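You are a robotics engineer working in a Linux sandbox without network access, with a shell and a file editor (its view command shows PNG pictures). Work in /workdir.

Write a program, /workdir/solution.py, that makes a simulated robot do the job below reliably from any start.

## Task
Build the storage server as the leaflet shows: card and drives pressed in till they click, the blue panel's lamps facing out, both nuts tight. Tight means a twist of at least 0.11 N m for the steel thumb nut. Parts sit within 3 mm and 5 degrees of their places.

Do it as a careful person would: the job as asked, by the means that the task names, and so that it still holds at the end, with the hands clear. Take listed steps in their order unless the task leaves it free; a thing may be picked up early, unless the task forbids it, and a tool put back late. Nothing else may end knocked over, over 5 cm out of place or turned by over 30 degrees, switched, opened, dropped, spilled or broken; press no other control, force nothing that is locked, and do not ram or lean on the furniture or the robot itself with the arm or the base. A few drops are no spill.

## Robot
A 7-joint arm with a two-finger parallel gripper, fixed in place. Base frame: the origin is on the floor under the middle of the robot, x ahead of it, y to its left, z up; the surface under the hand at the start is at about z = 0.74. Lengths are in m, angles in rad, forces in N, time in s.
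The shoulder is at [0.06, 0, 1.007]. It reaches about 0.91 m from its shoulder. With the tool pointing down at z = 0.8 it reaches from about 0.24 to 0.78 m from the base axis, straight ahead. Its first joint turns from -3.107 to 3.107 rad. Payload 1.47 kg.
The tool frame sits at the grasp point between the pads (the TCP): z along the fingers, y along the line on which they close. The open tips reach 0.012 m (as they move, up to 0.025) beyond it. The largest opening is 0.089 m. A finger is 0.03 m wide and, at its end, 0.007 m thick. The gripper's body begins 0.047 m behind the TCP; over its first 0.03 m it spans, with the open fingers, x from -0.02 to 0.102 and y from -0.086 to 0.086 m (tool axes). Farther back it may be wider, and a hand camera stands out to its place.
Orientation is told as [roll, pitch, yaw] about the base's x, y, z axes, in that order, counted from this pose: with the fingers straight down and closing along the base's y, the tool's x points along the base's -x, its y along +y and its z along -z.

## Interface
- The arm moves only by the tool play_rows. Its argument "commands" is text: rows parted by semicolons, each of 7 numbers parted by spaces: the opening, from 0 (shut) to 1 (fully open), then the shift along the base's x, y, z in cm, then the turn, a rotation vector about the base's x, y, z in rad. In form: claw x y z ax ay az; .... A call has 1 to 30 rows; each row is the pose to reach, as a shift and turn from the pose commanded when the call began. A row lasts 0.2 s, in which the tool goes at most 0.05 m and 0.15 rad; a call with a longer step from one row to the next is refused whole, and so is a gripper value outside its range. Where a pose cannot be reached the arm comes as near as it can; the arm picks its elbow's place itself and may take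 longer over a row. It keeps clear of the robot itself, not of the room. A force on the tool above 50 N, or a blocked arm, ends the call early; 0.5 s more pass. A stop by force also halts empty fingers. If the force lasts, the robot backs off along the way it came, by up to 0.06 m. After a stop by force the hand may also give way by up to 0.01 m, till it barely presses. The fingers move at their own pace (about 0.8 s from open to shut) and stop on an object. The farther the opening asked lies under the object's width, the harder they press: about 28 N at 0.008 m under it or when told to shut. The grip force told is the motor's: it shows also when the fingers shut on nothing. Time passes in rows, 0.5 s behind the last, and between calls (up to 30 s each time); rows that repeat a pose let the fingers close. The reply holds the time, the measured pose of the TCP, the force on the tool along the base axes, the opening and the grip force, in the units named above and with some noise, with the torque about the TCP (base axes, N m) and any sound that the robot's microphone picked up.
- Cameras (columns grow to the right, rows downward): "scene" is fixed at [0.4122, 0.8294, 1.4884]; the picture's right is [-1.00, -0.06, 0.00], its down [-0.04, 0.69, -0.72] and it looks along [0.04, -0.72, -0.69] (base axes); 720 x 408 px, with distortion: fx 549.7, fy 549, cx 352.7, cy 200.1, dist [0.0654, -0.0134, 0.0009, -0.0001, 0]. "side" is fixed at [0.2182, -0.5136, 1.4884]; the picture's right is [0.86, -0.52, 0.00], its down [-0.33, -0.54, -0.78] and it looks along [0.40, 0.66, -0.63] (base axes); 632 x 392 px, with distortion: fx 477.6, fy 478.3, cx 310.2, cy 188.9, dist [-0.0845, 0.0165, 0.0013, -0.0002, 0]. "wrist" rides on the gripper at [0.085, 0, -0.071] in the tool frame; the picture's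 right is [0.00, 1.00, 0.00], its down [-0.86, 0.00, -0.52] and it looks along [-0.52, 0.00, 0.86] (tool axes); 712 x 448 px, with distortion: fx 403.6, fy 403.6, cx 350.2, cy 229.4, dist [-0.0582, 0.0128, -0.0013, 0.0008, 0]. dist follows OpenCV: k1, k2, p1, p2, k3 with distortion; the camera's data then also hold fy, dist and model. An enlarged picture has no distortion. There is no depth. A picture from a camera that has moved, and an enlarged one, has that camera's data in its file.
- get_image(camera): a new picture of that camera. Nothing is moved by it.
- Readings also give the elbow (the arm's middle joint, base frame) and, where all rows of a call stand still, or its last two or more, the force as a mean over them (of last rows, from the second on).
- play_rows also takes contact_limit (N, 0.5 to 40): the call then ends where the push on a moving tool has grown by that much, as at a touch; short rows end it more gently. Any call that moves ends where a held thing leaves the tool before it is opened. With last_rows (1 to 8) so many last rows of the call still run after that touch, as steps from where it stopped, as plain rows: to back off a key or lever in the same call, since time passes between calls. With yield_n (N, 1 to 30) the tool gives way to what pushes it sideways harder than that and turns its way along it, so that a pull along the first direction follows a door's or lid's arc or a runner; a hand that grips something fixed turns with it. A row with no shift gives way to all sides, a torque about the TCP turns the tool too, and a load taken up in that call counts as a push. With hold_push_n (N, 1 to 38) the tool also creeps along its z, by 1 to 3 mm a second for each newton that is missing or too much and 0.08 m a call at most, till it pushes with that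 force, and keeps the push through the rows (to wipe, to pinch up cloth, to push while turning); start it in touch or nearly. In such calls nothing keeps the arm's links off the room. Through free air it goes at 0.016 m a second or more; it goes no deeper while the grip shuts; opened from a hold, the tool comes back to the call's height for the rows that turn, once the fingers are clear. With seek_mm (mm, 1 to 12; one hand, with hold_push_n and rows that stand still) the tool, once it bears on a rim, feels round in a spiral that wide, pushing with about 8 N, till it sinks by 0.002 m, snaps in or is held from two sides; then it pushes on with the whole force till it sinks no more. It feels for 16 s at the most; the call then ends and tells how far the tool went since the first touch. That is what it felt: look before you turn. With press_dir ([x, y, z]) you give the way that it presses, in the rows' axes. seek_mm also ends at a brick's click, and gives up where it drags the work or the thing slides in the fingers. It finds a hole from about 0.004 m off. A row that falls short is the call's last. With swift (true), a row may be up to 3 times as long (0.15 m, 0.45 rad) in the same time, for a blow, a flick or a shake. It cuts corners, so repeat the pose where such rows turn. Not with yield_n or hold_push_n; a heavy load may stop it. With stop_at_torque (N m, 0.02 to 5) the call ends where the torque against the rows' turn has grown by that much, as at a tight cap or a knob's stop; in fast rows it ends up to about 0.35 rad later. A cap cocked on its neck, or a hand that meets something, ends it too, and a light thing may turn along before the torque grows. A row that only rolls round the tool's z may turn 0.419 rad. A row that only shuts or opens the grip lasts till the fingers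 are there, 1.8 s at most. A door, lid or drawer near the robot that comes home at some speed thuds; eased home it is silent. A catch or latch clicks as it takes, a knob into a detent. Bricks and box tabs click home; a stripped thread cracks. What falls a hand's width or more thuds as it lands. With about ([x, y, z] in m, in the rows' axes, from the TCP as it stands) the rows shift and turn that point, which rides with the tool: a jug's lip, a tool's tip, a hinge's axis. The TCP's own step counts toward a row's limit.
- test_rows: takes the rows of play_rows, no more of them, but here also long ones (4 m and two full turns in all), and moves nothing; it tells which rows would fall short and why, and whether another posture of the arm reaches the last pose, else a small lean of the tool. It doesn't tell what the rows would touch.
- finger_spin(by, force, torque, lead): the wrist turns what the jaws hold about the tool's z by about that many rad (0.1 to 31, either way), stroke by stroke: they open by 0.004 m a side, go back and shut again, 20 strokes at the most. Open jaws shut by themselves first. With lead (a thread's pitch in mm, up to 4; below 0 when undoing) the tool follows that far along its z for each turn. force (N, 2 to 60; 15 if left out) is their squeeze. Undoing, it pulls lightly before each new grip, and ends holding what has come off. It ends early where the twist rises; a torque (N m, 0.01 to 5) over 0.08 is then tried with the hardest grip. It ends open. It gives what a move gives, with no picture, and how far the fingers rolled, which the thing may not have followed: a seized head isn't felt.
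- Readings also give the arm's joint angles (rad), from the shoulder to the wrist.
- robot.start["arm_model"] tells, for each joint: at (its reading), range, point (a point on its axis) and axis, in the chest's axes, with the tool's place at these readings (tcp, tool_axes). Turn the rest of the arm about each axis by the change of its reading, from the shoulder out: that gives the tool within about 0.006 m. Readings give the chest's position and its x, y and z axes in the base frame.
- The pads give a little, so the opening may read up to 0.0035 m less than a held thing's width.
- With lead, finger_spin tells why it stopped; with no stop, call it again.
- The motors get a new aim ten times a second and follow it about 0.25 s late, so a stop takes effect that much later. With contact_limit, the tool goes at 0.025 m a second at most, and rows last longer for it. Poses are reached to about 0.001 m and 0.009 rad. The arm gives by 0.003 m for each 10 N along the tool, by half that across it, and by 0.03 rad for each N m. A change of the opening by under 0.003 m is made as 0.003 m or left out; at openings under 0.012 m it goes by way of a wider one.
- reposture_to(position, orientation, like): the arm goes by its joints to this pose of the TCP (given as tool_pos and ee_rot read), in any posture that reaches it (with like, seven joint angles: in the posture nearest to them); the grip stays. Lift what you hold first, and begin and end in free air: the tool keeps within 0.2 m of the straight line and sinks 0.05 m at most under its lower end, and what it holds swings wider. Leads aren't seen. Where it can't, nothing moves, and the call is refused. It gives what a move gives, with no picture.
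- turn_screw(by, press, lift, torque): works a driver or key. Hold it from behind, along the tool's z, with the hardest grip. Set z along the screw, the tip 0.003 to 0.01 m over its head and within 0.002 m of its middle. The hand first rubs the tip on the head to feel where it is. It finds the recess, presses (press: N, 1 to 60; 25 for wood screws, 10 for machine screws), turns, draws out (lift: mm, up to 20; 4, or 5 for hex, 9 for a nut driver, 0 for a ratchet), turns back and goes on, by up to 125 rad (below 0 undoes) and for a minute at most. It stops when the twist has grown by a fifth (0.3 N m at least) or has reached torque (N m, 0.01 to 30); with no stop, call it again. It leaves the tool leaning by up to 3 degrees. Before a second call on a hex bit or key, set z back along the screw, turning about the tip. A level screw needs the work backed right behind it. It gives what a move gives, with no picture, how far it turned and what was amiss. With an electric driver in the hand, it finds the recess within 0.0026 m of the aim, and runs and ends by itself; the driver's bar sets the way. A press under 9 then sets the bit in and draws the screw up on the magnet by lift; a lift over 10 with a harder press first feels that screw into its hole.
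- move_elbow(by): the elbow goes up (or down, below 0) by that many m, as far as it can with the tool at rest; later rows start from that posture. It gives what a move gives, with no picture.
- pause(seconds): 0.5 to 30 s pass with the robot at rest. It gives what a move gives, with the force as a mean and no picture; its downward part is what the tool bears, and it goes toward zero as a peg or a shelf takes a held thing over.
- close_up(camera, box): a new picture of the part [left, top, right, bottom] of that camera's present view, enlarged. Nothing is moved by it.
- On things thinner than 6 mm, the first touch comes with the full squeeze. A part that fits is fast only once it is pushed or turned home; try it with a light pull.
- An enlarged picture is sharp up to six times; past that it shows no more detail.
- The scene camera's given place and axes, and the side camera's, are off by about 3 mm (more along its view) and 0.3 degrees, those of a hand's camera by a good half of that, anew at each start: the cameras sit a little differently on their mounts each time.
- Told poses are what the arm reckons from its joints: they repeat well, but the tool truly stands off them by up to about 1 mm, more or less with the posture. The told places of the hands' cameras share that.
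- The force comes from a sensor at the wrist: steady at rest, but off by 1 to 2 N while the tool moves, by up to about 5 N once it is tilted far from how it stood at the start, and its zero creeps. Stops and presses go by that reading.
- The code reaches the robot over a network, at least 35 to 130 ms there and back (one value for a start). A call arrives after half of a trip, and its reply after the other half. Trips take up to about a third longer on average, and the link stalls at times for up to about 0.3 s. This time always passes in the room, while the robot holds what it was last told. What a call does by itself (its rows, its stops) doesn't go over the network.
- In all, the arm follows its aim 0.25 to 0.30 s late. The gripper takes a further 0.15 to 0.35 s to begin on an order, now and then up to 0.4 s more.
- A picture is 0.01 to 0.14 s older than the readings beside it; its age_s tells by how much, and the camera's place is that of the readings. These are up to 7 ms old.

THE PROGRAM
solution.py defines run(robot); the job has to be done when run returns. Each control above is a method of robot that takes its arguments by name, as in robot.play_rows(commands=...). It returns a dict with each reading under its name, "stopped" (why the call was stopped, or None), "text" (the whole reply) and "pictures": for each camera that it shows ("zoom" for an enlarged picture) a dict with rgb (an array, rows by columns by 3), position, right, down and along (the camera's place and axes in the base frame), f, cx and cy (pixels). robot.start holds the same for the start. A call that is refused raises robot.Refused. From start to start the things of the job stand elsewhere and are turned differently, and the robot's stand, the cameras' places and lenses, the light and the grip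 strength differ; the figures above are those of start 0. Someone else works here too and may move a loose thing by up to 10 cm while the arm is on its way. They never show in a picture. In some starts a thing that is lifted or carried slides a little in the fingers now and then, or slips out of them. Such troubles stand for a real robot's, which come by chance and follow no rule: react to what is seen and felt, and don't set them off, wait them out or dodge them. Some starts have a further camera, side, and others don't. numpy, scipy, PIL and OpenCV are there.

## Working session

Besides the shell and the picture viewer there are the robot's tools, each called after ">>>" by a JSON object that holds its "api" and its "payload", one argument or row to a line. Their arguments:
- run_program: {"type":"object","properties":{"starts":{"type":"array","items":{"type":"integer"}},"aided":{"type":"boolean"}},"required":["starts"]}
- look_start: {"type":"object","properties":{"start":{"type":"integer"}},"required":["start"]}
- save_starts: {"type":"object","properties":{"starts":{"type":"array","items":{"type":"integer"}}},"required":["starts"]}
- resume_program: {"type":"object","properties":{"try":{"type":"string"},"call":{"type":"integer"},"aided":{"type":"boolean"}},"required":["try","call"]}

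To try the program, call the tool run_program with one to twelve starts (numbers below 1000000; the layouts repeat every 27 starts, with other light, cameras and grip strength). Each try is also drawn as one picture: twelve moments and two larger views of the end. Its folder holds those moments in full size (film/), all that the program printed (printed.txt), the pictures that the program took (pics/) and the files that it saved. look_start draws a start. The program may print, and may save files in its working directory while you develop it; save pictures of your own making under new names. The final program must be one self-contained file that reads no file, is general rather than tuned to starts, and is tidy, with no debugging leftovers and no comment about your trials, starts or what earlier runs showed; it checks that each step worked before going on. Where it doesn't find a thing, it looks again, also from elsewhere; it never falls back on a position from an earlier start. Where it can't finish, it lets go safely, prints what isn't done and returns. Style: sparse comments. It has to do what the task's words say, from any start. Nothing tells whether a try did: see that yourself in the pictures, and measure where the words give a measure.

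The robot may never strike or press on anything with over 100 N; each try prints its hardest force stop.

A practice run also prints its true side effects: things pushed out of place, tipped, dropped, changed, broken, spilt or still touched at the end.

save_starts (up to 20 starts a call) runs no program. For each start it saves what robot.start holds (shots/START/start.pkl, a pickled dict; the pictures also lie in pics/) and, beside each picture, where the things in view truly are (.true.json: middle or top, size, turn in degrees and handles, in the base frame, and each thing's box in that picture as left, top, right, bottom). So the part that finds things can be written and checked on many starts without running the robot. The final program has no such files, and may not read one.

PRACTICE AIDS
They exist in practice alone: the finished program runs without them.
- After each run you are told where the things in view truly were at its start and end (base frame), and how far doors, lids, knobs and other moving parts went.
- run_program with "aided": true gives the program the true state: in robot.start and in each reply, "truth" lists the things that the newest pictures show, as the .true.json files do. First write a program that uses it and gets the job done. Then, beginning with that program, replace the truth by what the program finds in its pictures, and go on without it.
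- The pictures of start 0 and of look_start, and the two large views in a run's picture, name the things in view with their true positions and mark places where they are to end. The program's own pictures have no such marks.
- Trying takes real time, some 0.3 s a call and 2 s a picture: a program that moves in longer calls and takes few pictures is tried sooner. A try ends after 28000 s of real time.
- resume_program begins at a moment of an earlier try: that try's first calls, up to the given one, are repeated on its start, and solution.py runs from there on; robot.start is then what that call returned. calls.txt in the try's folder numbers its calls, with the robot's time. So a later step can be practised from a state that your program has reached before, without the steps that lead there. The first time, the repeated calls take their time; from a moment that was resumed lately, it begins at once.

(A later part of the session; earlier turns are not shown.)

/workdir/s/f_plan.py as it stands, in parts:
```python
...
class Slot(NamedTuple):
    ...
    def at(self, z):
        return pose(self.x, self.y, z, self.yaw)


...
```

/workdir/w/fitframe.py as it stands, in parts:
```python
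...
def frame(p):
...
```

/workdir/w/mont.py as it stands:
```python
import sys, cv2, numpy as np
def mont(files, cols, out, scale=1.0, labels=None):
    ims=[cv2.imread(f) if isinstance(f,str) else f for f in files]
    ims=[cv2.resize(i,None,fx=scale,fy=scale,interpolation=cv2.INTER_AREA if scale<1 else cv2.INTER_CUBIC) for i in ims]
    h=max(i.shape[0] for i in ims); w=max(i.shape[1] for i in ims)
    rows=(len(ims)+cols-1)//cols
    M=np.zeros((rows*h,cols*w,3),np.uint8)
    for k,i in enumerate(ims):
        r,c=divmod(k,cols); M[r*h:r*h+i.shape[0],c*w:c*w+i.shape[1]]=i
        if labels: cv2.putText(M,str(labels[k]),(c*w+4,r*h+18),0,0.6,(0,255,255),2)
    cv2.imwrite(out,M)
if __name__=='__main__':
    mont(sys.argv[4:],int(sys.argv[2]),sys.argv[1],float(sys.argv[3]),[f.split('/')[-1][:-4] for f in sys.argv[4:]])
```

```bash
cd /workdir; cat s/d_vision.py s/e_search.py
```

```text
# ---------------------------------------------------------------- pictures

CAMERA = np.array([[0, -0.856, -0.517, 85], [1, 0, 0, 0], [0, -0.517, 0.856, -70.5], [0, 0, 0, 1]])


def fingertip(opening):
    """How far the fingers reach past the TCP."""
    return np.sqrt(55 ** 2 - (opening / 2 - 9) ** 2) - 29.3


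def hand_boxes(opening, top=-200):
    w, tip = opening / 2, fingertip(opening)
    blocks = [(-42, 42, -55, 55, top, -72), (20, 106, -48, 48, top, -58), (-20, 20, -w - 1, w + 1, top, tip - 48)]
    for s in (-1, 1):
        blocks += [(-15, 15, s * w, s * (w + 7), top, tip), (-15, 15, s * w, s * (w + 13), top, tip - 19),
                   (-19, 19, s * w, s * (w + 24), top, tip - 36), (-20, 20, s * w, s * (w + 42), top, tip - 50)]
    return as_boxes(blocks)


def twist(v):
    return pose(*v[:3]) @ turn(v[3:])


class View:
    """An undistorted picture from the hand camera."""

    def __init__(self, picture, opening):
        f, fy = picture['f'], picture.get('fy', picture['f'])
        self.f, self.centre = f, np.array([picture['cx'], picture['cy']])
        lens = [np.array([[f, 0, self.centre[0]], [0, g, self.centre[1]], [0, 0, 1]]) for g in (fy, f)]
        self.rgb = cv2.undistort(picture['rgb'], lens[0], np.array(picture.get('dist', np.zeros(5)), float), None, lens[1])
        self.tone = cv2.GaussianBlur(np.sqrt(self.rgb.astype(np.float32) + 4) * 16, (0, 0), 0.6)
        u, _, v = np.linalg.svd(np.c_[picture['right'], picture['down'], picture['along']])
        self.told = pose(*1000 * np.array(picture['position']))
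        self.told[:3, :3] = u @ v
        self.T = self.told
        self.clear = np.zeros(self.rgb.shape[:2], np.uint8)
        self.clear[4:-4, 4:-4] = 1
        for box in hand_boxes(opening, -62)[2:]:
            self.blank(self.clear, self.told @ inv(CAMERA), box, 3)
        self.colours = None

    def blank(self, mask, T, box, margin):
        outline = np.clip(self.project(apply(T, corners(box, margin))), -9999, 9999)
        cv2.fillConvexPoly(mask, cv2.convexHull(outline.astype(np.int32)), 0)

    def pixel(self, points):
        return self.centre + self.f * points[..., :2] / np.maximum(points[..., 2:], 1e-3)

    def project(self, points):
        return self.pixel(apply(inv(self.T), points))

    def shows(self, uv, mask=None):
        uv = np.round(np.clip(uv, 0, np.array(self.clear.shape[::-1]) - 1)).astype(int)
        return (self.clear if mask is None else mask)[uv[..., 1], uv[..., 0]] > 0

    def sample(self, image, uv):
        uv = uv.astype(np.float32)
        return cv2.remap(image, uv[..., 0], uv[..., 1], cv2.INTER_LINEAR, borderMode=cv2.BORDER_REPLICATE)

    def colour(self):
        """Per pixel: redness, blueness and lightness as logarithms, the bench's grey being zero."""
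        if self.colours is None:
            r, g, b = np.log(cv2.GaussianBlur(self.rgb.astype(np.float32), (0, 0), 0.8) + 8).transpose(2, 0, 1)
            c = np.dstack([r - g, b - g, (r + g + b) / 3])
            some = c[::4, ::4][self.clear[::4, ::4] > 0]
            grey = np.median(some, 0)
            for width in (3, 2, 1.5, 1, 1, 1):
                grey = some[(np.abs(some - grey) < width * np.array([0.04, 0.04, 0.25])).all(1)].mean(0)
            self.colours = c - grey
        return self.colours


def edge_points(view, things, others):
    """Points on the edges of the things that the view shows, and the edges' normals in the picture."""
    points = np.concatenate([apply(t.T, t.shape.points) for t in things])
    along = np.concatenate([t.shape.along @ t.T[:3, :3].T for t in things])
    uv = view.project(points)
    tangent = view.project(points + along) - uv
    length = norm(tangent, axis=1)
    keep = np.flatnonzero(view.shows(uv) & (length * norm(points - view.T[:3, 3], axis=1) > 0.25 * view.f))
    for t in list(things) + list(others):
        local = inv(t.T)
        keep = keep[~t.shape.hides(apply(local, points[keep]), apply(local, view.T[:3, 3]))]
    return points[keep], tangent[keep][:, ::-1] * (1, -1) / length[keep, None]


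def contrast(view, uv, normal, span):
    """The contrast across each edge point, for offsets of up to span pixels."""
    offsets = np.arange(-span - 1, span + 1.01, 0.5)
    line = uv[:, None] + normal[:, None] * offsets[:, None]
    tangent = normal[:, None, ::-1] * (1, -1)
    tone = sum(view.sample(view.tone, line + k * tangent) for k in (-2, -1, 0, 1, 2)) / 5
    return offsets[1:-1], norm(tone[:, 2:] - tone[:, :-2], axis=2) / np.sqrt(3)


def nearest_edges(view, uv, normal, span):
    offsets, g = contrast(view, uv, normal, span)
    inner = g[:, 1:-1]
    merit = ((inner >= g[:, :-2]) & (inner > g[:, 2:]) & (inner > 1.2)) * inner / (inner + 4)
    k = (merit * np.exp(-0.5 * (offsets[1:-1] / (0.6 * span)) ** 2)).argmax(1)
    row = np.arange(len(uv))
    a, b, c = g[row, k], g[row, k + 1], g[row, k + 2]
    offset = offsets[k + 1] + np.clip(0.25 * (a - c) / np.minimum(a - 2 * b + c, -1e-6), -0.25, 0.25)
    return offset, merit[row, k]


def slopes(camera, f, T, points, normal):
    """Pixels along the normals per twist of the thing at T (six columns) and of the camera (six more)."""
    p = apply(inv(camera), points)
    g = f / p[:, 2:] * np.c_[normal, -(normal * p[:, :2]).sum(1) / p[:, 2]]
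    local = g @ camera[:3, :3].T @ T[:3, :3]
    return np.c_[local, np.cross(apply(inv(T), points), local), -g, -np.cross(p, g)]


def robust_step(J, offset, weight, spread, moved=0.0):
    """Least squares that discounts stray edges; spread is how far each unknown may be from its first guess."""
    step, stiffness = np.zeros(J.shape[1]), 3 / np.square(spread)
    for _ in range(8):
        error = offset - J @ step
        w = weight / (1 + (error / max(0.4, np.median(np.abs(error[weight > 0])))) ** 2)
        step = np.linalg.solve(J.T @ (J * w[:, None]) + np.diag(stiffness), J.T @ (w * offset) - stiffness * moved)
    return step


ON_BENCH = (20, 20, 0.01, 1e-5, 1e-5, 0.2)


def fit(view, thing, others, shift=8.0, swing=0.07, spread=ON_BENCH, whole=True):
    """Moves the thing's pose onto its edges in the view; returns how well they match, from 0 to 1."""
    things = thing.family() if whole else [thing]
    others = [t for t in others if t not in things]
    points, normal = edge_points(view, things, others)
    if len(points) < 20:
        return 0.0
    if shift:
        some = slice(None, None, 1 + len(points) // 500)
        J = slopes(view.T, view.f, thing.T, points[some], normal[some])[:, [0, 1, 5]]
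        pitch = 1.0 / np.percentile(np.abs(J), 80, axis=0)
        axes = [np.linspace(-s, s, 2 * min(int(np.ceil(s / p)), 12) + 1) for s, p in zip((shift, shift, swing), pitch)]
        trials = np.stack(np.meshgrid(*axes), -1).reshape(-1, 3).astype(np.float32)
        span = int(min(60, np.ceil((np.abs(J) @ (shift, shift, swing)).max()) + 2))
        _, g = contrast(view, view.project(points[some]), normal[some], span)
        g = cv2.GaussianBlur(g / (g + 5), (0, 1), 1.2)
        g -= 0.7 * cv2.blur(g, (13, 1))
        column = np.clip(2 * (J.astype(np.float32) @ trials.T + span + 0.75), 0, g.shape[1] - 1).astype(np.int16)
        x, y, yaw = trials[np.take_along_axis(g, column, 1).sum(0).argmax()]
        thing.T = thing.T @ pose(x, y, 0, yaw)
    moved = np.zeros(6)
    for span in (3, 2.5, 2, 2):
        points, normal = edge_points(view, things, others)
        if len(points) < 20:
            return 0.0
        offset, weight = nearest_edges(view, view.project(points), normal, span)
        if np.count_nonzero(weight) < 10:
            return 0.0
        J = slopes(view.T, view.f, thing.T, points, normal)[:, :6]
        step = robust_step(J, offset, weight, spread, moved)
        thing.T, moved = thing.T @ twist(step), moved + step
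    return float(np.mean(weight * np.exp(-0.5 * ((offset - J @ step) / 0.7) ** 2)))


def calibrate(views, frame, others, mount):
    """The hand camera's true place on its mount, from views of the frame that differ by the last joint."""
    T, seen = frame.T, []
    for view in views:
        view.T, frame.T = view.told @ twist(mount), T
        fit(view, frame, others, spread=(20, 20, 4, 0.006, 0.006, 0.2))
        points, normal = edge_points(view, [frame], [t for t in others if t is not frame])
        uv = view.project(points)
        offset, weight = nearest_edges(view, uv, normal, 2)
        seen.append((view, apply(inv(frame.T), points), uv + normal * offset[:, None], normal, weight))
    spread, moved = (20, 20, 0.01, 0.004, 0.004, 0.2, 3, 3, 30, 0.003, 0.003, 0.003), np.r_[np.zeros(6), mount]
    for _ in range(3):
        rows = []
        for view, local, uv, normal, weight in seen:
            view.T, points = view.told @ twist(moved[6:]), apply(T, local)
            offset = ((uv - view.project(points)) * normal).sum(1)
            rows.append(np.c_[slopes(view.T, view.f, T, points, normal), offset, weight / 10])
        rows = np.concatenate(rows)
        step = robust_step(rows[:, :12], rows[:, 12], rows[:, 13], spread, moved)
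        T, moved = T @ twist(step[:6]), moved + step
    frame.T = T
    DEBUG('calibrate', np.round(moved * ([1] * 3 + [1e3] * 3 + [1] * 3 + [1e3] * 3), 1), np.median(np.abs(rows[:, 12])).round(2))
    return moved[6:]


# ---------------------------------------------------------------- finding things

def like(colour, red, blue, width):
    return np.exp(-((colour[..., 0] - red) / width[0]) ** 2 - ((colour[..., 1] - blue) / width[1]) ** 2)


def ramp(value, low, high):
    return np.clip((value - low) / (high - low), 0, 1)


def pink(c):
    return like(c, 0.29, 0.11, (0.15, 0.1))


def slate(c):
    return like(c, -0.03, 0.085, (0.07, 0.06)) * ramp(c[..., 2], -0.05, -0.2)


def dark(c):
    return np.maximum(slate(c), np.maximum(ramp(c[..., 2], -0.45, -0.7) * (c[..., 0] < 0.12), c[..., 0] < -0.15))


def red(c):
    return ramp(c[..., 0], 0.5, 0.8) * (c[..., 1] > -0.25)


def bare(c):
    return (np.abs(c[..., 0]) < 0.08) & (np.abs(c[..., 1] + 0.015) < 0.065) & (np.abs(c[..., 2] + 0.1) < 0.42)


PAINT = {'drive rack': (pink, 8), 'panel rack': (pink, 8), 'frame': (dark, 12), 'lid': (slate, 3), 'comb': (red, 15)}


def grid(centre, half, cell):
    steps = np.arange(-half, half + 0.1, cell)
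    return np.dstack(np.meshgrid(centre[0] + steps, centre[1] + steps))


def from_above(view, xy, z, mask=None):
    """The view's colours on a level grid, and where it shows that grid."""
    uv = view.project(np.dstack([xy, np.full(xy.shape[:2], z)]))
    return view.sample(view.colour(), uv), view.shows(uv, mask)


def best_view(views, thing):
    points = np.concatenate([apply(t.T, t.shape.points[::5]) for t in thing.family()])
    return max(views, key=lambda v: v.shows(v.project(points)).mean() - norm(v.T[:2, 3] - thing.T[:2, 3]) / 2000)


def oblong_candidates(kind, views, centre, half, bench, count=4):
    """Poses at which an oblong of the kind's size and colour stands out."""
    (test, height), size, cell = PAINT[kind], SHAPES[kind].size, 3.0
    xy = grid(centre, half, cell)
    layers = [from_above(view, xy, bench + height) for view in views]
    marks = [test(c) * seen for c, seen in layers]
    paint = np.max(marks, 0) if test is pink else sum(marks) / np.maximum(sum(seen for _, seen in layers), 1)
    paint = paint.astype(np.float32)
    best, yaws = np.full(paint.shape, -1.0), np.zeros(paint.shape)
    reach = int(norm(size[:2] + 14) / cell) + 1
    around = grid((0, 0), reach * cell, cell)
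    for yaw in rad(np.arange(0, 180, 4)):
        depth = (size[:2] - np.abs(around @ pose(yaw=yaw)[:2, :2])).min(2)
        inside = ramp(depth, -1.5, 1.5) * np.where(depth < 14, 1, 0.3)
        outside = ramp(depth, 1.5, -1.5) * (depth > -12)
        kernel = (inside / inside.sum() - outside / outside.sum()).astype(np.float32)
        score = cv2.filter2D(paint, -1, kernel, borderType=cv2.BORDER_CONSTANT)
        yaws[score > best], best = yaw, np.maximum(best, score)
    for _ in range(count):
        i = np.unravel_index(best.argmax(), best.shape)
        if best[i] < 0.15:
            break
        yield pose(*xy[i], bench, yaws[i]), best[i]
        best[norm(xy - xy[i], axis=2) < 60] = -1


def find_oblong(thing, views, others, centre, half, bench):
    """Puts the thing where it fits best; returns how sure that is."""
    flips = {'panel rack': (0, 1, 2, 3), 'drive rack': (0, 2), 'frame': (0, 2)}.get(thing.kind, (0,))
    full = {'comb': 0.8, 'lid': 0.6}.get(thing.kind, 0.4)
    found = [(0.0, thing.T)]
    for T, merit in oblong_candidates(thing.kind, views, centre, half, bench):
        if any(t.holder is None and t is not thing and norm(t.T[:2, 3] - T[:2, 3]) < 25 for t in others):
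            continue
        for flip in flips:
            thing.T = T @ pose(yaw=flip * np.pi / 2)
            view = best_view(views, thing)
            match = fit(view, thing, others, 11, 0.09) * min(1, merit / full)
            for part in thing.parts:
                if part.kind == 'front panel':
                    face = apply(part.T, [[(x, 0, z) for x in range(-45, 46, 10) for z in (70, 85, 105)]])
                    match *= 0.6 + 0.4 * min(1, 2 * (view.sample(view.colour(), view.project(face))[..., 1] > 0.2).mean())
            found.append((match, thing.T))
    found.sort(key=lambda entry: -entry[0])
    DEBUG(thing.kind, [round(float(f[0]), 2) for f in found[:4]])
    match, thing.T = found[0]
    return match


def nut_candidates(views, others, centre, half, bench):
    """Places where a dark hole shows in a pale ring on the bare bench, the likeliest first."""
    xy, around = grid(centre, half, 1.25), grid((0, 0), 10, 1.25)
    r, sector = norm(around, axis=2), (np.arctan2(around[..., 1], around[..., 0]) * 3 / np.pi).round() % 6
    found = []
    for view in views:
        colour, seen = from_above(view, xy, bench + 14)
        mean = lambda image, mask: cv2.filter2D(np.ascontiguousarray(image, np.float32), -1, (mask / mask.sum()).astype(np.float32))
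        ring = np.min([mean(colour[..., 2], (r > 4.5) & (r < 7) & (sector == k)) for k in range(6)], 0)
        score = (ring - mean(colour[..., 2], r < 1.9)) * (ring > -0.35) * seen
        score *= mean(np.abs(colour[..., :2]).max(2), r < 7) < 0.12
        peaks = np.argwhere((score == cv2.dilate(score, np.ones((9, 9)))) & (score > 0.2))
        for i in sorted(map(tuple, peaks), key=lambda i: -score[i])[:12]:
            nut = Thing('nut', pose(*xy[i], bench))
            if any(t.holder is None and (np.abs(apply(inv(t.T), nut.T[:3, 3])[:2]) < t.shape.size[:2] + 5).all() for t in others):
                continue
            near = circle(*xy[i], bench, 22, 24)
            shown = view.shows(view.project(near))
            for t in others:
                shown &= ~t.shape.hides(apply(inv(t.T), near), apply(inv(t.T), view.T[:3, 3]))
            clear = (bare(view.sample(view.colour(), view.project(near)[None])[0]) | ~shown).mean()
            found.append((fit(view, nut, others, 2, 0) * clear * min(1, score[i] / 0.45), nut.T))
    places = []
    for merit, T in sorted(found, key=lambda entry: -entry[0]):
        if merit > 0.3 and all(norm(T[:2, 3] - Q[:2, 3]) > 14 for _, Q in places):
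            places.append((merit, T))
    return places
```

```bash
cd /workdir; cat s/mk.py; cat > s/z_debug.py <<'EOF'

def DEBUG(*a):
    with open('debug.txt','a') as f: print(*a,file=f)
_print=print
def print(*a,**k):
    _print(*a,**k)
    if 'file' not in k: DEBUG('##',*a)
def DEBUG_TEXT(arm):
    L=[l[:140] for l in arm.text.split('\n') if l.split(':')[0] not in ('mean force','clock','tool_pos','ee_rot','force','moment','width','grasp_force','joint angles','elbow','chest position','chest axes',"joints allow a turn about the tool's z of") and 'changed by as much' not in l and l.strip()]
    if L: DEBUG('   !!',arm.reply['clock'],L,arm.at[:3,3].round(),'w',arm.width)
def DEBUG_END(b):
    print('END',len(b.frame.parts) if b.frame else 0,b.arm.reply['clock'])
EOF
cd s; python3 mk.py; ls ../runs/017_start27
```

```text
import sys,re
src=''.join(open('/workdir/s/%s.py'%n).read() for n in ('a_geom','b_arm','c_shapes','d_vision','e_search','f_plan','g_build'))
if 'final' in sys.argv: src=''.join(l for l in src.splitlines(True) if not l.lstrip().startswith('DEBUG'))
else: src+='\n'+open('/workdir/s/z_debug.py').read()+''.join(open('/workdir/s/%s.py'%n).read() for n in sys.argv[1:])
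compile(src,'solution.py','exec'); open('/workdir/solution.py','w').write(src); print(len(src.splitlines()),'lines')
1347 lines
calls.txt
film
film.png
pics
printed.txt
solution.py
```

>>> {"api": "run_program", "payload": {
  "starts": [120,122,110,118,111,128]
}}

```text
start 120: the program ran to its end; ended at 149 s after 58 calls; force stops 6, the hardest at 58 N; side effects: none; picture: runs/018_start120/film.png
truly, at the start (base frame, m): server frame middle [0.741, 0.057, 0.807], turned 90.0 degrees; server fan middle [0.746, 0.286, 0.788], turned -90.0 degrees; dust screen middle [0.746, 0.192, 0.796], turned -90.0 degrees; drive comb middle [0.624, -0.047, 0.748], turned -174.0 degrees; front panel middle [0.679, -0.231, 0.803], turned -85.0 degrees; vented panel middle [0.716, -0.228, 0.803], turned -85.0 degrees; side panel middle [0.753, -0.224, 0.803], turned -85.0 degrees; side panel middle [0.79, -0.221, 0.803], turned -85.0 degrees; server lid middle [0.485, -0.134, 0.754], turned 2.0 degrees; hard drive middle [0.646, 0.304, 0.798], turned -90.0 degrees; hard drive middle [0.646, 0.26, 0.798], turned -90.0 degrees; hard drive middle [0.646, 0.216, 0.798], turned -90.0 degrees; hard drive middle [0.646, 0.172, 0.798], turned -90.0 degrees; controller card middle [0.552, 0.238, 0.777], turned -90.0 degrees; steel thumb nut middle [0.598, 0.109, 0.747], turned -118.0 degrees; steel thumb nut middle [0.629, 0.028, 0.747], turned -121.0 degrees
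truly, at the end (base frame, m): server frame middle [0.742, 0.058, 0.807], turned 89.0 degrees; server fan middle [0.746, 0.286, 0.788], turned -90.0 degrees; dust screen middle [0.746, 0.192, 0.796], turned -90.0 degrees; drive comb middle [0.624, -0.047, 0.748], turned -174.0 degrees; front panel middle [0.679, -0.231, 0.803], turned -85.0 degrees; vented panel middle [0.716, -0.228, 0.803], turned -85.0 degrees; side panel middle [0.753, -0.224, 0.803], turned -85.0 degrees; side panel middle [0.79, -0.221, 0.803], turned -85.0 degrees; server lid middle [0.485, -0.134, 0.754], turned 2.0 degrees; hard drive middle [0.646, 0.304, 0.798], turned -90.0 degrees; hard drive middle [0.646, 0.26, 0.798], turned -90.0 degrees; hard drive middle [0.646, 0.216, 0.798], turned -90.0 degrees; hard drive middle [0.646, 0.172, 0.798], turned -90.0 degrees; controller card middle [0.552, 0.238, 0.777], turned -90.0 degrees; steel thumb nut middle [0.598, 0.109, 0.747], turned -118.0 degrees; steel thumb nut middle [0.53, 0.03, 0.747], turned -127.0 degrees
missed the nut
missed the nut
stopped: the arm does not get to its aim - not done: fan, screen, card, drive, drive, drive, drive, comb, front panel, vented panel, side panel, side panel, lid, nut, nut
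END 0 148.8

start 122: the program ran to its end; ended at 806 s after 449 calls; force stops 0; side effects: none; picture: runs/018_start122/film.png
truly, at the start (base frame, m): server frame middle [0.664, 0.158, 0.807], turned -86.0 degrees; server fan middle [0.73, 0.405, 0.788], turned -88.0 degrees; dust screen middle [0.734, 0.311, 0.796], turned -88.0 degrees; drive comb middle [0.38, 0.239, 0.748], turned -81.0 degrees; front panel middle [0.64, -0.076, 0.803], turned -94.0 degrees; vented panel middle [0.677, -0.079, 0.803], turned -94.0 degrees; side panel middle [0.713, -0.082, 0.803], turned -94.0 degrees; side panel middle [0.75, -0.084, 0.803], turned -94.0 degrees; server lid middle [0.512, -0.088, 0.754], turned 179.0 degrees; hard drive middle [0.629, 0.42, 0.798], turned -88.0 degrees; hard drive middle [0.631, 0.376, 0.798], turned -88.0 degrees; hard drive middle [0.633, 0.332, 0.798], turned -88.0 degrees; hard drive middle [0.635, 0.288, 0.798], turned -88.0 degrees; controller card middle [0.538, 0.35, 0.777], turned -88.0 degrees; steel thumb nut middle [0.559, 0.057, 0.747], turned -85.0 degrees; steel thumb nut middle [0.916, -0.06, 0.747], turned 158.0 degrees
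truly, at the end (base frame, m): server frame middle [0.627, 0.16, 0.807], turned -87.0 degrees; server fan middle [0.674, 0.162, 0.792], turned -87.0 degrees; dust screen middle [0.693, 0.164, 0.8], turned -87.0 degrees; drive comb middle [0.621, 0.16, 0.854], turned 93.0 degrees; front panel middle [0.55, 0.156, 0.807], turned -87.0 degrees; vented panel middle [0.705, 0.164, 0.807], turned -87.0 degrees; side panel middle [0.63, 0.1, 0.807], turned 3.0 degrees; side panel middle [0.623, 0.22, 0.807], turned -177.0 degrees; server lid middle [0.627, 0.16, 0.878], turned 94.0 degrees; hard drive middle [0.623, 0.124, 0.806], turned -87.0 degrees; hard drive middle [0.622, 0.148, 0.806], turned -87.0 degrees; hard drive middle [0.62, 0.172, 0.806], turned -87.0 degrees; hard drive middle [0.619, 0.196, 0.806], turned -87.0 degrees; controller card middle [0.564, 0.156, 0.784], turned -87.0 degrees; steel thumb nut middle [0.555, 0.035, 0.747], turned -85.0 degrees; steel thumb nut middle [0.916, -0.06, 0.747], turned 158.0 degrees
the drive sticks; trying again
the side panel sticks; trying again
missed the nut
missed the nut
missed the nut
missed the nut
missed the nut
missed the nut
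stopped: the nut cannot be gripped - not done: nut, nut
END 13 806.1

start 110: the program ran to its end; ended at 316 s after 176 calls; force stops 0; side effects: none; picture: runs/018_start110/film.png
truly, at the start (base frame, m): server frame middle [0.605, 0.212, 0.807], turned -96.0 degrees; server fan middle [0.675, 0.452, 0.788], turned -93.0 degrees; dust screen middle [0.671, 0.358, 0.796], turned -93.0 degrees; drive comb middle [0.388, 0.181, 0.748], turned -50.0 degrees; front panel middle [0.66, -0.016, 0.803], turned -90.0 degrees; vented panel middle [0.697, -0.016, 0.803], turned -90.0 degrees; side panel middle [0.734, -0.016, 0.803], turned -90.0 degrees; side panel middle [0.771, -0.016, 0.803], turned -90.0 degrees; server lid middle [0.548, -0.018, 0.754], turned 1.0 degrees; hard drive middle [0.576, 0.475, 0.798], turned -93.0 degrees; hard drive middle [0.574, 0.431, 0.798], turned -93.0 degrees; hard drive middle [0.572, 0.387, 0.798], turned -93.0 degrees; hard drive middle [0.57, 0.343, 0.798], turned -93.0 degrees; controller card middle [0.479, 0.413, 0.777], turned -93.0 degrees; steel thumb nut middle [0.458, 0.138, 0.747], turned 114.0 degrees; steel thumb nut middle [0.748, 0.256, 0.747], turned 129.0 degrees
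truly, at the end (base frame, m): server frame middle [0.605, 0.212, 0.807], turned -96.0 degrees; server fan middle [0.651, 0.208, 0.792], turned -96.0 degrees; dust screen middle [0.67, 0.206, 0.8], turned -96.0 degrees; drive comb middle [0.388, 0.181, 0.748], turned -50.0 degrees; front panel middle [0.66, -0.016, 0.803], turned -90.0 degrees; vented panel middle [0.697, -0.016, 0.803], turned -90.0 degrees; side panel middle [0.734, -0.016, 0.803], turned -90.0 degrees; side panel middle [0.771, -0.016, 0.803], turned -90.0 degrees; server lid middle [0.548, -0.018, 0.754], turned 1.0 degrees; hard drive middle [0.537, 0.468, 0.798], turned -93.0 degrees; hard drive middle [0.536, 0.424, 0.798], turned -93.0 degrees; hard drive middle [0.573, 0.296, 0.79], turned -94.0 degrees; hard drive middle [0.602, 0.249, 0.806], turned -96.0 degrees; controller card middle [0.542, 0.219, 0.784], turned -96.0 degrees; steel thumb nut middle [0.458, 0.138, 0.747], turned 114.0 degrees; steel thumb nut middle [0.748, 0.256, 0.747], turned 129.0 degrees
the screen sticks; trying again
stopped: the drive slipped out of the fingers - not done: drive, drive, drive, comb, front panel, vented panel, side panel, side panel, lid, nut, nut
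END 4 315.6

start 118: the program ran to its end; ended at 988 s after 499 calls; force stops 0; side effects: none; picture: runs/018_start118/film.png
truly, at the start (base frame, m): server frame middle [0.208, -0.564, 0.807], turned 171.0 degrees; server fan middle [0.447, -0.681, 0.788], turned -179.0 degrees; dust screen middle [0.353, -0.682, 0.796], turned -179.0 degrees; drive comb middle [0.151, -0.282, 0.748], turned -49.0 degrees; front panel middle [-0.015, -0.612, 0.803], turned 180.0 degrees; vented panel middle [-0.015, -0.649, 0.803], turned 180.0 degrees; side panel middle [-0.015, -0.686, 0.803], turned -180.0 degrees; side panel middle [-0.015, -0.723, 0.803], turned 180.0 degrees; server lid middle [-0.008, -0.417, 0.754], turned -25.0 degrees; hard drive middle [0.465, -0.58, 0.798], turned -179.0 degrees; hard drive middle [0.421, -0.581, 0.798], turned -179.0 degrees; hard drive middle [0.377, -0.581, 0.798], turned -179.0 degrees; hard drive middle [0.333, -0.582, 0.798], turned -179.0 degrees; controller card middle [0.398, -0.487, 0.777], turned -179.0 degrees; steel thumb nut middle [0.1, -0.64, 0.747], turned -41.0 degrees; steel thumb nut middle [0.01, -0.567, 0.747], turned 7.0 degrees
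truly, at the end (base frame, m): server frame middle [0.208, -0.563, 0.807], turned 171.0 degrees; server fan middle [0.2, -0.61, 0.792], turned 171.0 degrees; dust screen middle [0.198, -0.629, 0.8], turned 171.0 degrees; drive comb middle [0.209, -0.558, 0.854], turned -9.0 degrees; front panel middle [0.22, -0.487, 0.807], turned 171.0 degrees; vented panel middle [0.196, -0.641, 0.807], turned 171.0 degrees; side panel middle [0.148, -0.555, 0.807], turned -99.0 degrees; side panel middle [0.267, -0.573, 0.807], turned 81.0 degrees; server lid middle [0.208, -0.564, 0.878], turned -8.0 degrees; hard drive middle [0.173, -0.552, 0.806], turned 171.0 degrees; hard drive middle [0.197, -0.556, 0.806], turned 171.0 degrees; hard drive middle [0.22, -0.559, 0.806], turned 171.0 degrees; hard drive middle [0.244, -0.563, 0.806], turned 171.0 degrees; controller card middle [0.217, -0.501, 0.784], turned 171.0 degrees; steel thumb nut middle [0.087, -0.541, 0.747], turned 4.0 degrees; steel thumb nut middle [0.279, -0.495, 0.874], turned 85.0 degrees
the drive sticks; trying again
the drive sticks; trying again
the drive sticks; trying again
missed the nut
missed the nut
missed the nut
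missed the nut
missed the nut
missed the nut
stopped: the nut cannot be gripped - not done: nut
END 14 988.0

start 111: the program ran to its end; ended at 1084 s after 503 calls; force stops 0; side effects: none; picture: runs/018_start111/film.png
truly, at the start (base frame, m): server frame middle [0.685, 0.09, 0.807], turned 177.0 degrees; server fan middle [0.686, 0.354, 0.788], turned -94.0 degrees; dust screen middle [0.68, 0.26, 0.796], turned -94.0 degrees; drive comb middle [0.514, 0.137, 0.748], turned -142.0 degrees; front panel middle [0.706, -0.127, 0.803], turned -93.0 degrees; vented panel middle [0.743, -0.129, 0.803], turned -93.0 degrees; side panel middle [0.78, -0.131, 0.803], turned -93.0 degrees; side panel middle [0.817, -0.133, 0.803], turned -93.0 degrees; server lid middle [0.591, -0.125, 0.754], turned 0.0 degrees; hard drive middle [0.587, 0.379, 0.798], turned -94.0 degrees; hard drive middle [0.585, 0.335, 0.798], turned -94.0 degrees; hard drive middle [0.582, 0.291, 0.798], turned -94.0 degrees; hard drive middle [0.579, 0.247, 0.798], turned -94.0 degrees; controller card middle [0.49, 0.319, 0.777], turned -94.0 degrees; steel thumb nut middle [0.536, 0.0, 0.747], turned -69.0 degrees; steel thumb nut middle [0.469, 0.039, 0.747], turned -147.0 degrees
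truly, at the end (base frame, m): server frame middle [0.667, 0.092, 0.807], turned 177.0 degrees; server fan middle [0.665, 0.045, 0.792], turned 177.0 degrees; dust screen middle [0.664, 0.026, 0.8], turned 177.0 degrees; drive comb middle [0.667, 0.099, 0.854], turned -3.0 degrees; front panel middle [0.672, 0.17, 0.807], turned 177.0 degrees; vented panel middle [0.663, 0.013, 0.807], turned 177.0 degrees; side panel middle [0.608, 0.096, 0.807], turned 87.0 degrees; side panel middle [0.727, 0.089, 0.807], turned 87.0 degrees; server lid middle [0.668, 0.092, 0.878], turned 177.0 degrees; hard drive middle [0.631, 0.1, 0.806], turned 177.0 degrees; hard drive middle [0.655, 0.098, 0.806], turned 177.0 degrees; hard drive middle [0.679, 0.097, 0.806], turned 177.0 degrees; hard drive middle [0.703, 0.096, 0.806], turned 177.0 degrees; controller card middle [0.671, 0.155, 0.784], turned 177.0 degrees; steel thumb nut middle [0.58, 0.015, 0.748], turned 12.0 degrees; steel thumb nut middle [0.731, 0.166, 0.874], turned -60.0 degrees
the drive sticks; trying again
the comb sticks; trying again
the comb sticks; trying again
the comb sticks; trying again
stopped: the nut is not fully home - not done: the last step
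END 15 1083.8

start 128: the program ran to its end; ended at 460 s after 286 calls; force stops 0; side effects: none; picture: runs/018_start128/film.png
truly, at the start (base frame, m): server frame middle [0.209, -0.576, 0.807], turned 173.0 degrees; server fan middle [0.466, -0.677, 0.788], turned -176.0 degrees; dust screen middle [0.372, -0.684, 0.796], turned -176.0 degrees; drive comb middle [0.314, -0.356, 0.748], turned 154.0 degrees; front panel middle [-0.015, -0.612, 0.803], turned 180.0 degrees; vented panel middle [-0.015, -0.649, 0.803], turned 180.0 degrees; side panel middle [-0.015, -0.686, 0.803], turned -180.0 degrees; side panel middle [-0.015, -0.723, 0.803], turned 180.0 degrees; server lid middle [0.013, -0.468, 0.754], turned -96.0 degrees; hard drive middle [0.477, -0.576, 0.798], turned -176.0 degrees; hard drive middle [0.433, -0.579, 0.798], turned -176.0 degrees; hard drive middle [0.389, -0.583, 0.798], turned -176.0 degrees; hard drive middle [0.345, -0.586, 0.798], turned -176.0 degrees; controller card middle [0.404, -0.488, 0.777], turned -176.0 degrees; steel thumb nut middle [0.135, -0.406, 0.747], turned -170.0 degrees; steel thumb nut middle [0.099, -0.627, 0.747], turned -145.0 degrees
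truly, at the end (base frame, m): server frame middle [0.209, -0.576, 0.807], turned 173.0 degrees; server fan middle [0.203, -0.623, 0.792], turned 173.0 degrees; dust screen middle [0.201, -0.641, 0.8], turned 173.0 degrees; drive comb middle [0.315, -0.341, 0.748], turned -176.0 degrees; front panel middle [-0.015, -0.612, 0.803], turned 180.0 degrees; vented panel middle [-0.015, -0.649, 0.803], turned 180.0 degrees; side panel middle [-0.015, -0.686, 0.803], turned -180.0 degrees; side panel middle [-0.015, -0.723, 0.803], turned 180.0 degrees; server lid middle [0.013, -0.468, 0.754], turned -96.0 degrees; hard drive middle [0.469, -0.537, 0.798], turned -176.0 degrees; hard drive middle [0.199, -0.553, 0.821], turned 173.0 degrees; hard drive middle [0.222, -0.571, 0.806], turned 173.0 degrees; hard drive middle [0.246, -0.574, 0.806], turned 174.0 degrees; controller card middle [0.216, -0.512, 0.784], turned 173.0 degrees; steel thumb nut middle [0.135, -0.406, 0.747], turned -170.0 degrees; steel thumb nut middle [0.099, -0.627, 0.747], turned -145.0 degrees
the drive sticks; trying again
the drive sticks; trying again
the drive sticks; trying again
the drive sticks; trying again
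the drive sticks; trying again
the drive sticks; trying again
the drive sticks; trying again
the drive sticks; trying again
the drive sticks; trying again
the drive sticks; trying again
stopped: the drive does not go into its place - not done: drive, drive, comb, front panel, vented panel, side panel, side panel, lid, nut, nut
END 5 460.0
```

```bash
cd /workdir/runs; ls 018_start120 018_start120/pics; cat 018_start120/debug.txt | cut -c1-330; tail -32 018_start120/calls.txt | cut -c1-200
```

```text
018_start120:
calls.txt
debug.txt
film
film.png
pics
printed.txt
solution.py

018_start120/pics:
000_scene.json
000_scene.png
000_side.json
000_side.png
000_wrist.json
000_wrist.png
005_wrist.json
005_wrist.png
007_wrist.json
007_wrist.png
010_wrist.json
010_wrist.png
012_wrist.json
012_wrist.png
015_wrist.json
015_wrist.png
018_wrist.json
018_wrist.png
020_wrist.json
020_wrist.png
023_wrist.json
023_wrist.png
025_wrist.json
025_wrist.png
035_wrist.json
035_wrist.png
038_wrist.json
038_wrist.png
059_wrist.json
059_wrist.png
066_wrist.json
066_wrist.png
drive rack [0.54, 0.32, 0.27, 0.26]
panel rack [0.55, 0.23, 0.19, 0.17]
lid [0.73, 0.18, 0.15, 0.08]
frame [0.52, 0.37, 0.15, 0.15]
comb [0.5, 0.23, 0.12, 0.11]
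nuts [(0.69, array([628.,  31.])), (0.67, array([597., 112.]))]
nuts [(0.67, array([597., 112.]))]
  sight frame 0.6 [-0.3 -0.4 -0.1] [-4. -5.  2.]
calibrate [-2.3 -1.7  0.  -1.4 -1.8 -0.4  1.5 -1.8 -0.9 -1.6  2.2  1.1] 0.31
bench rise -0.2384090056165178
calibrate [ 0.  -0.   0.  -1.4 -1.8 -0.   1.5 -2.  -0.7 -1.6  2.2  1.1] 0.31
  sight comb 0.59 [ 0.4 -3.5 -0. ] [-0.  0. 16.]
  sight nut 0.8 [ 1.5 -2.9 -0. ] [-0. -0.  0.]
  sight nut 0.68 [ 1.2 -2.6 -0. ] [ 0. -0. -0.]
shift drive rack [(39, array([-38.,  -8.,   0.]), 0)]
shift panel rack [(106, array([-55.,  36.,   0.]), 0)]
shift frame [(213, array([-93.,   0.,   0.]), 2)]
  sight nut 0.7 [-1.1 -0.9 -0. ] [-0. -0.  0.]
 grip nut 16.7 28.7 [-0.1  0.1  0.5] [ 4.  0. -5.] [ 0.6  2.4 -1.2] slack 292 [2.   1.44]
park nut [529.  31.]
   !! 119.8 ['stops so far: 1, the hardest at 50 N', 'stopped in row 20: the force on the tool passed its limit at 50 N (the readings are from after the stop); the commanded pose is now the meas'] [598. 109. 824.] w 31.9
   !! 123.2 ['stops so far: 1, the hardest at 50 N'] [601. 110. 821.] w 31.5
  sight nut 0.57 [-0.7  0.1 -0. ] [-0.  0.  0.]
   !! 124.4 ['stops so far: 2, the hardest at 58 N', 'stopped in row 1: the force on the tool passed its limit at 58 N (the readings are from after the stop); the commanded pose is now the measu'] [606. 110. 816.] w 31.9
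   !! 125.4 ['stops so far: 2, the hardest at 58 N'] [604. 110. 818.] w 31.5
## missed the nut
   !! 126.3 ['stops so far: 2, the hardest at 58 N'] [603. 110. 834.] w 31.9
   !! 129.9 ['stops so far: 3, the hardest at 58 N', 'stopped in row 14: the force on the tool passed its limit at 50 N (the readings are from after the stop); the commanded pose is now the meas'] [596. 109. 827.] w 31.9
   !! 133.3 ['stops so far: 3, the hardest at 58 N'] [600. 110. 821.] w 31.9
  sight nut 0.52 [ 0.  -0.3 -0. ] [-0.  0.  0.]
   !! 134.6 ['stops so far: 4, the hardest at 58 N', 'stopped in row 1: the force on the tool passed its limit at 56 N (the readings are from after the stop); the commanded pose is now the measu'] [605. 111. 816.] w 31.9
   !! 135.6 ['stops so far: 4, the hardest at 58 N'] [603. 111. 817.] w 31.5
## missed the nut
   !! 136.5 ['stops so far: 4, the hardest at 58 N'] [601. 110. 833.] w 31.9
   !! 140.2 ['stops so far: 5, the hardest at 58 N', 'stopped in row 14: the force on the tool passed its limit at 50 N (the readings are from after the stop); the commanded pose is now the meas'] [597. 109. 826.] w 31.9
   !! 143.4 ['stops so far: 6, the hardest at 58 N', 'stopped in row 13: the force on the tool passed its limit at 50 N (the readings are from after the stop); the commanded pose is now the meas'] [598. 109. 825.] w 31.9
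## stopped: the arm does not get to its aim - not done: fan, screen, card, drive, drive, drive, drive, comb, front panel, vented panel, side panel, side panel, lid, nut, nut
   !! 148.8 ['stops so far: 6, the hardest at 58 N'] [ 502.   89. 1070.] w 31.9
## END 0 148.8
27 84.6 s get_image
28 90.9 s play_rows
29 91.0 s get_image
30 92.0 s play_rows
31 93.2 s play_rows
32 94.3 s play_rows
33 95.3 s play_rows
34 96.4 s play_rows
35 97.4 s play_rows
36 99.3 s play_rows
37 100.5 s play_rows
38 104.9 s play_rows
39 107.2 s play_rows
40 108.8 s play_rows
41 109.9 s play_rows
42 113.9 s play_rows
43 114.8 s reposture_to
44 119.8 s play_rows
45 123.2 s play_rows
46 123.3 s get_image
47 124.4 s play_rows
48 125.4 s play_rows
49 126.3 s play_rows
50 129.9 s play_rows
51 133.3 s play_rows
52 133.4 s get_image
53 134.6 s play_rows
54 135.6 s play_rows
55 136.5 s play_rows
56 140.2 s play_rows
57 143.4 s play_rows
58 148.8 s play_rows
```

View /workdir/runs/018_start120/film.png

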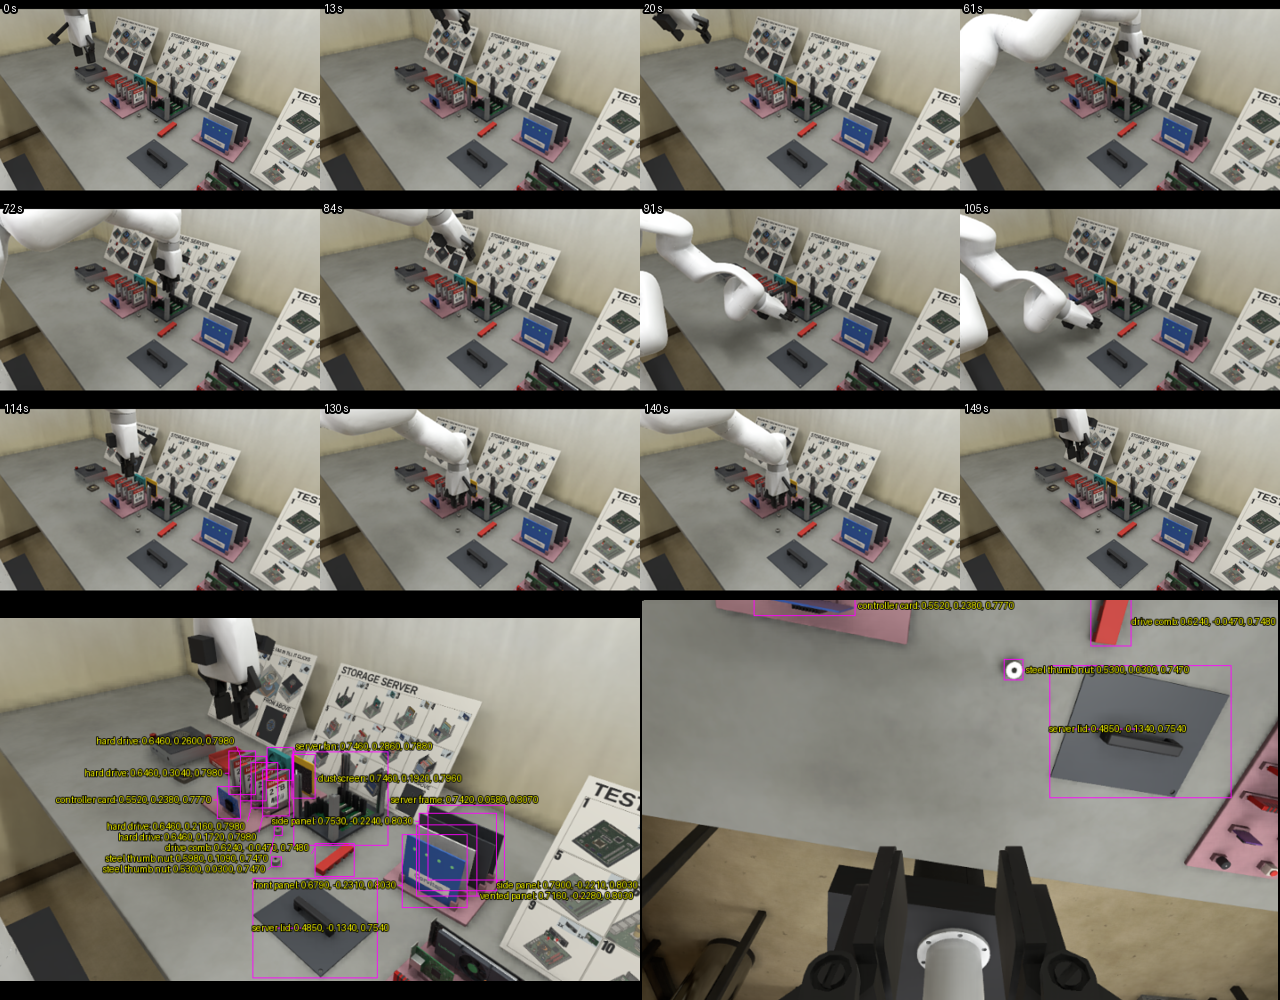

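```bash
cd /workdir/runs/018_start120; ls film; cat pics/059_wrist.json; python3 ../../w/mont.py /workdir/w/m.png 2 1 pics/059_wrist.png pics/066_wrist.png film/*09*.png film/*10*.png; cat printed.txt | head -30 | cut -c1-300
```

```text
00_0s.png
01_13s.png
02_20s.png
03_61s.png
04_72s.png
05_84s.png
06_91s.png
07_105s.png
08_114s.png
09_130s.png
10_140s.png
11_149s.png
{"position": [0.5965, 0.024, 0.8904], "right": [-0.9983, -0.0001, -0.0577], "down": [-0.0303, 0.8526, 0.5217], "along": [0.0491, 0.5226, -0.8512], "f": 403.6, "cx": 350.2, "cy": 229.4, "fy": 403.6, "dist": [-0.0582, 0.0128, -0.0013, 0.0008, 0], "model": "radial", "age_s": 0.102}missed the nut
missed the nut
stopped: the arm does not get to its aim - not done: fan, screen, card, drive, drive, drive, drive, comb, front panel, vented panel, side panel, side panel, lid, nut, nut
END 0 148.8
```

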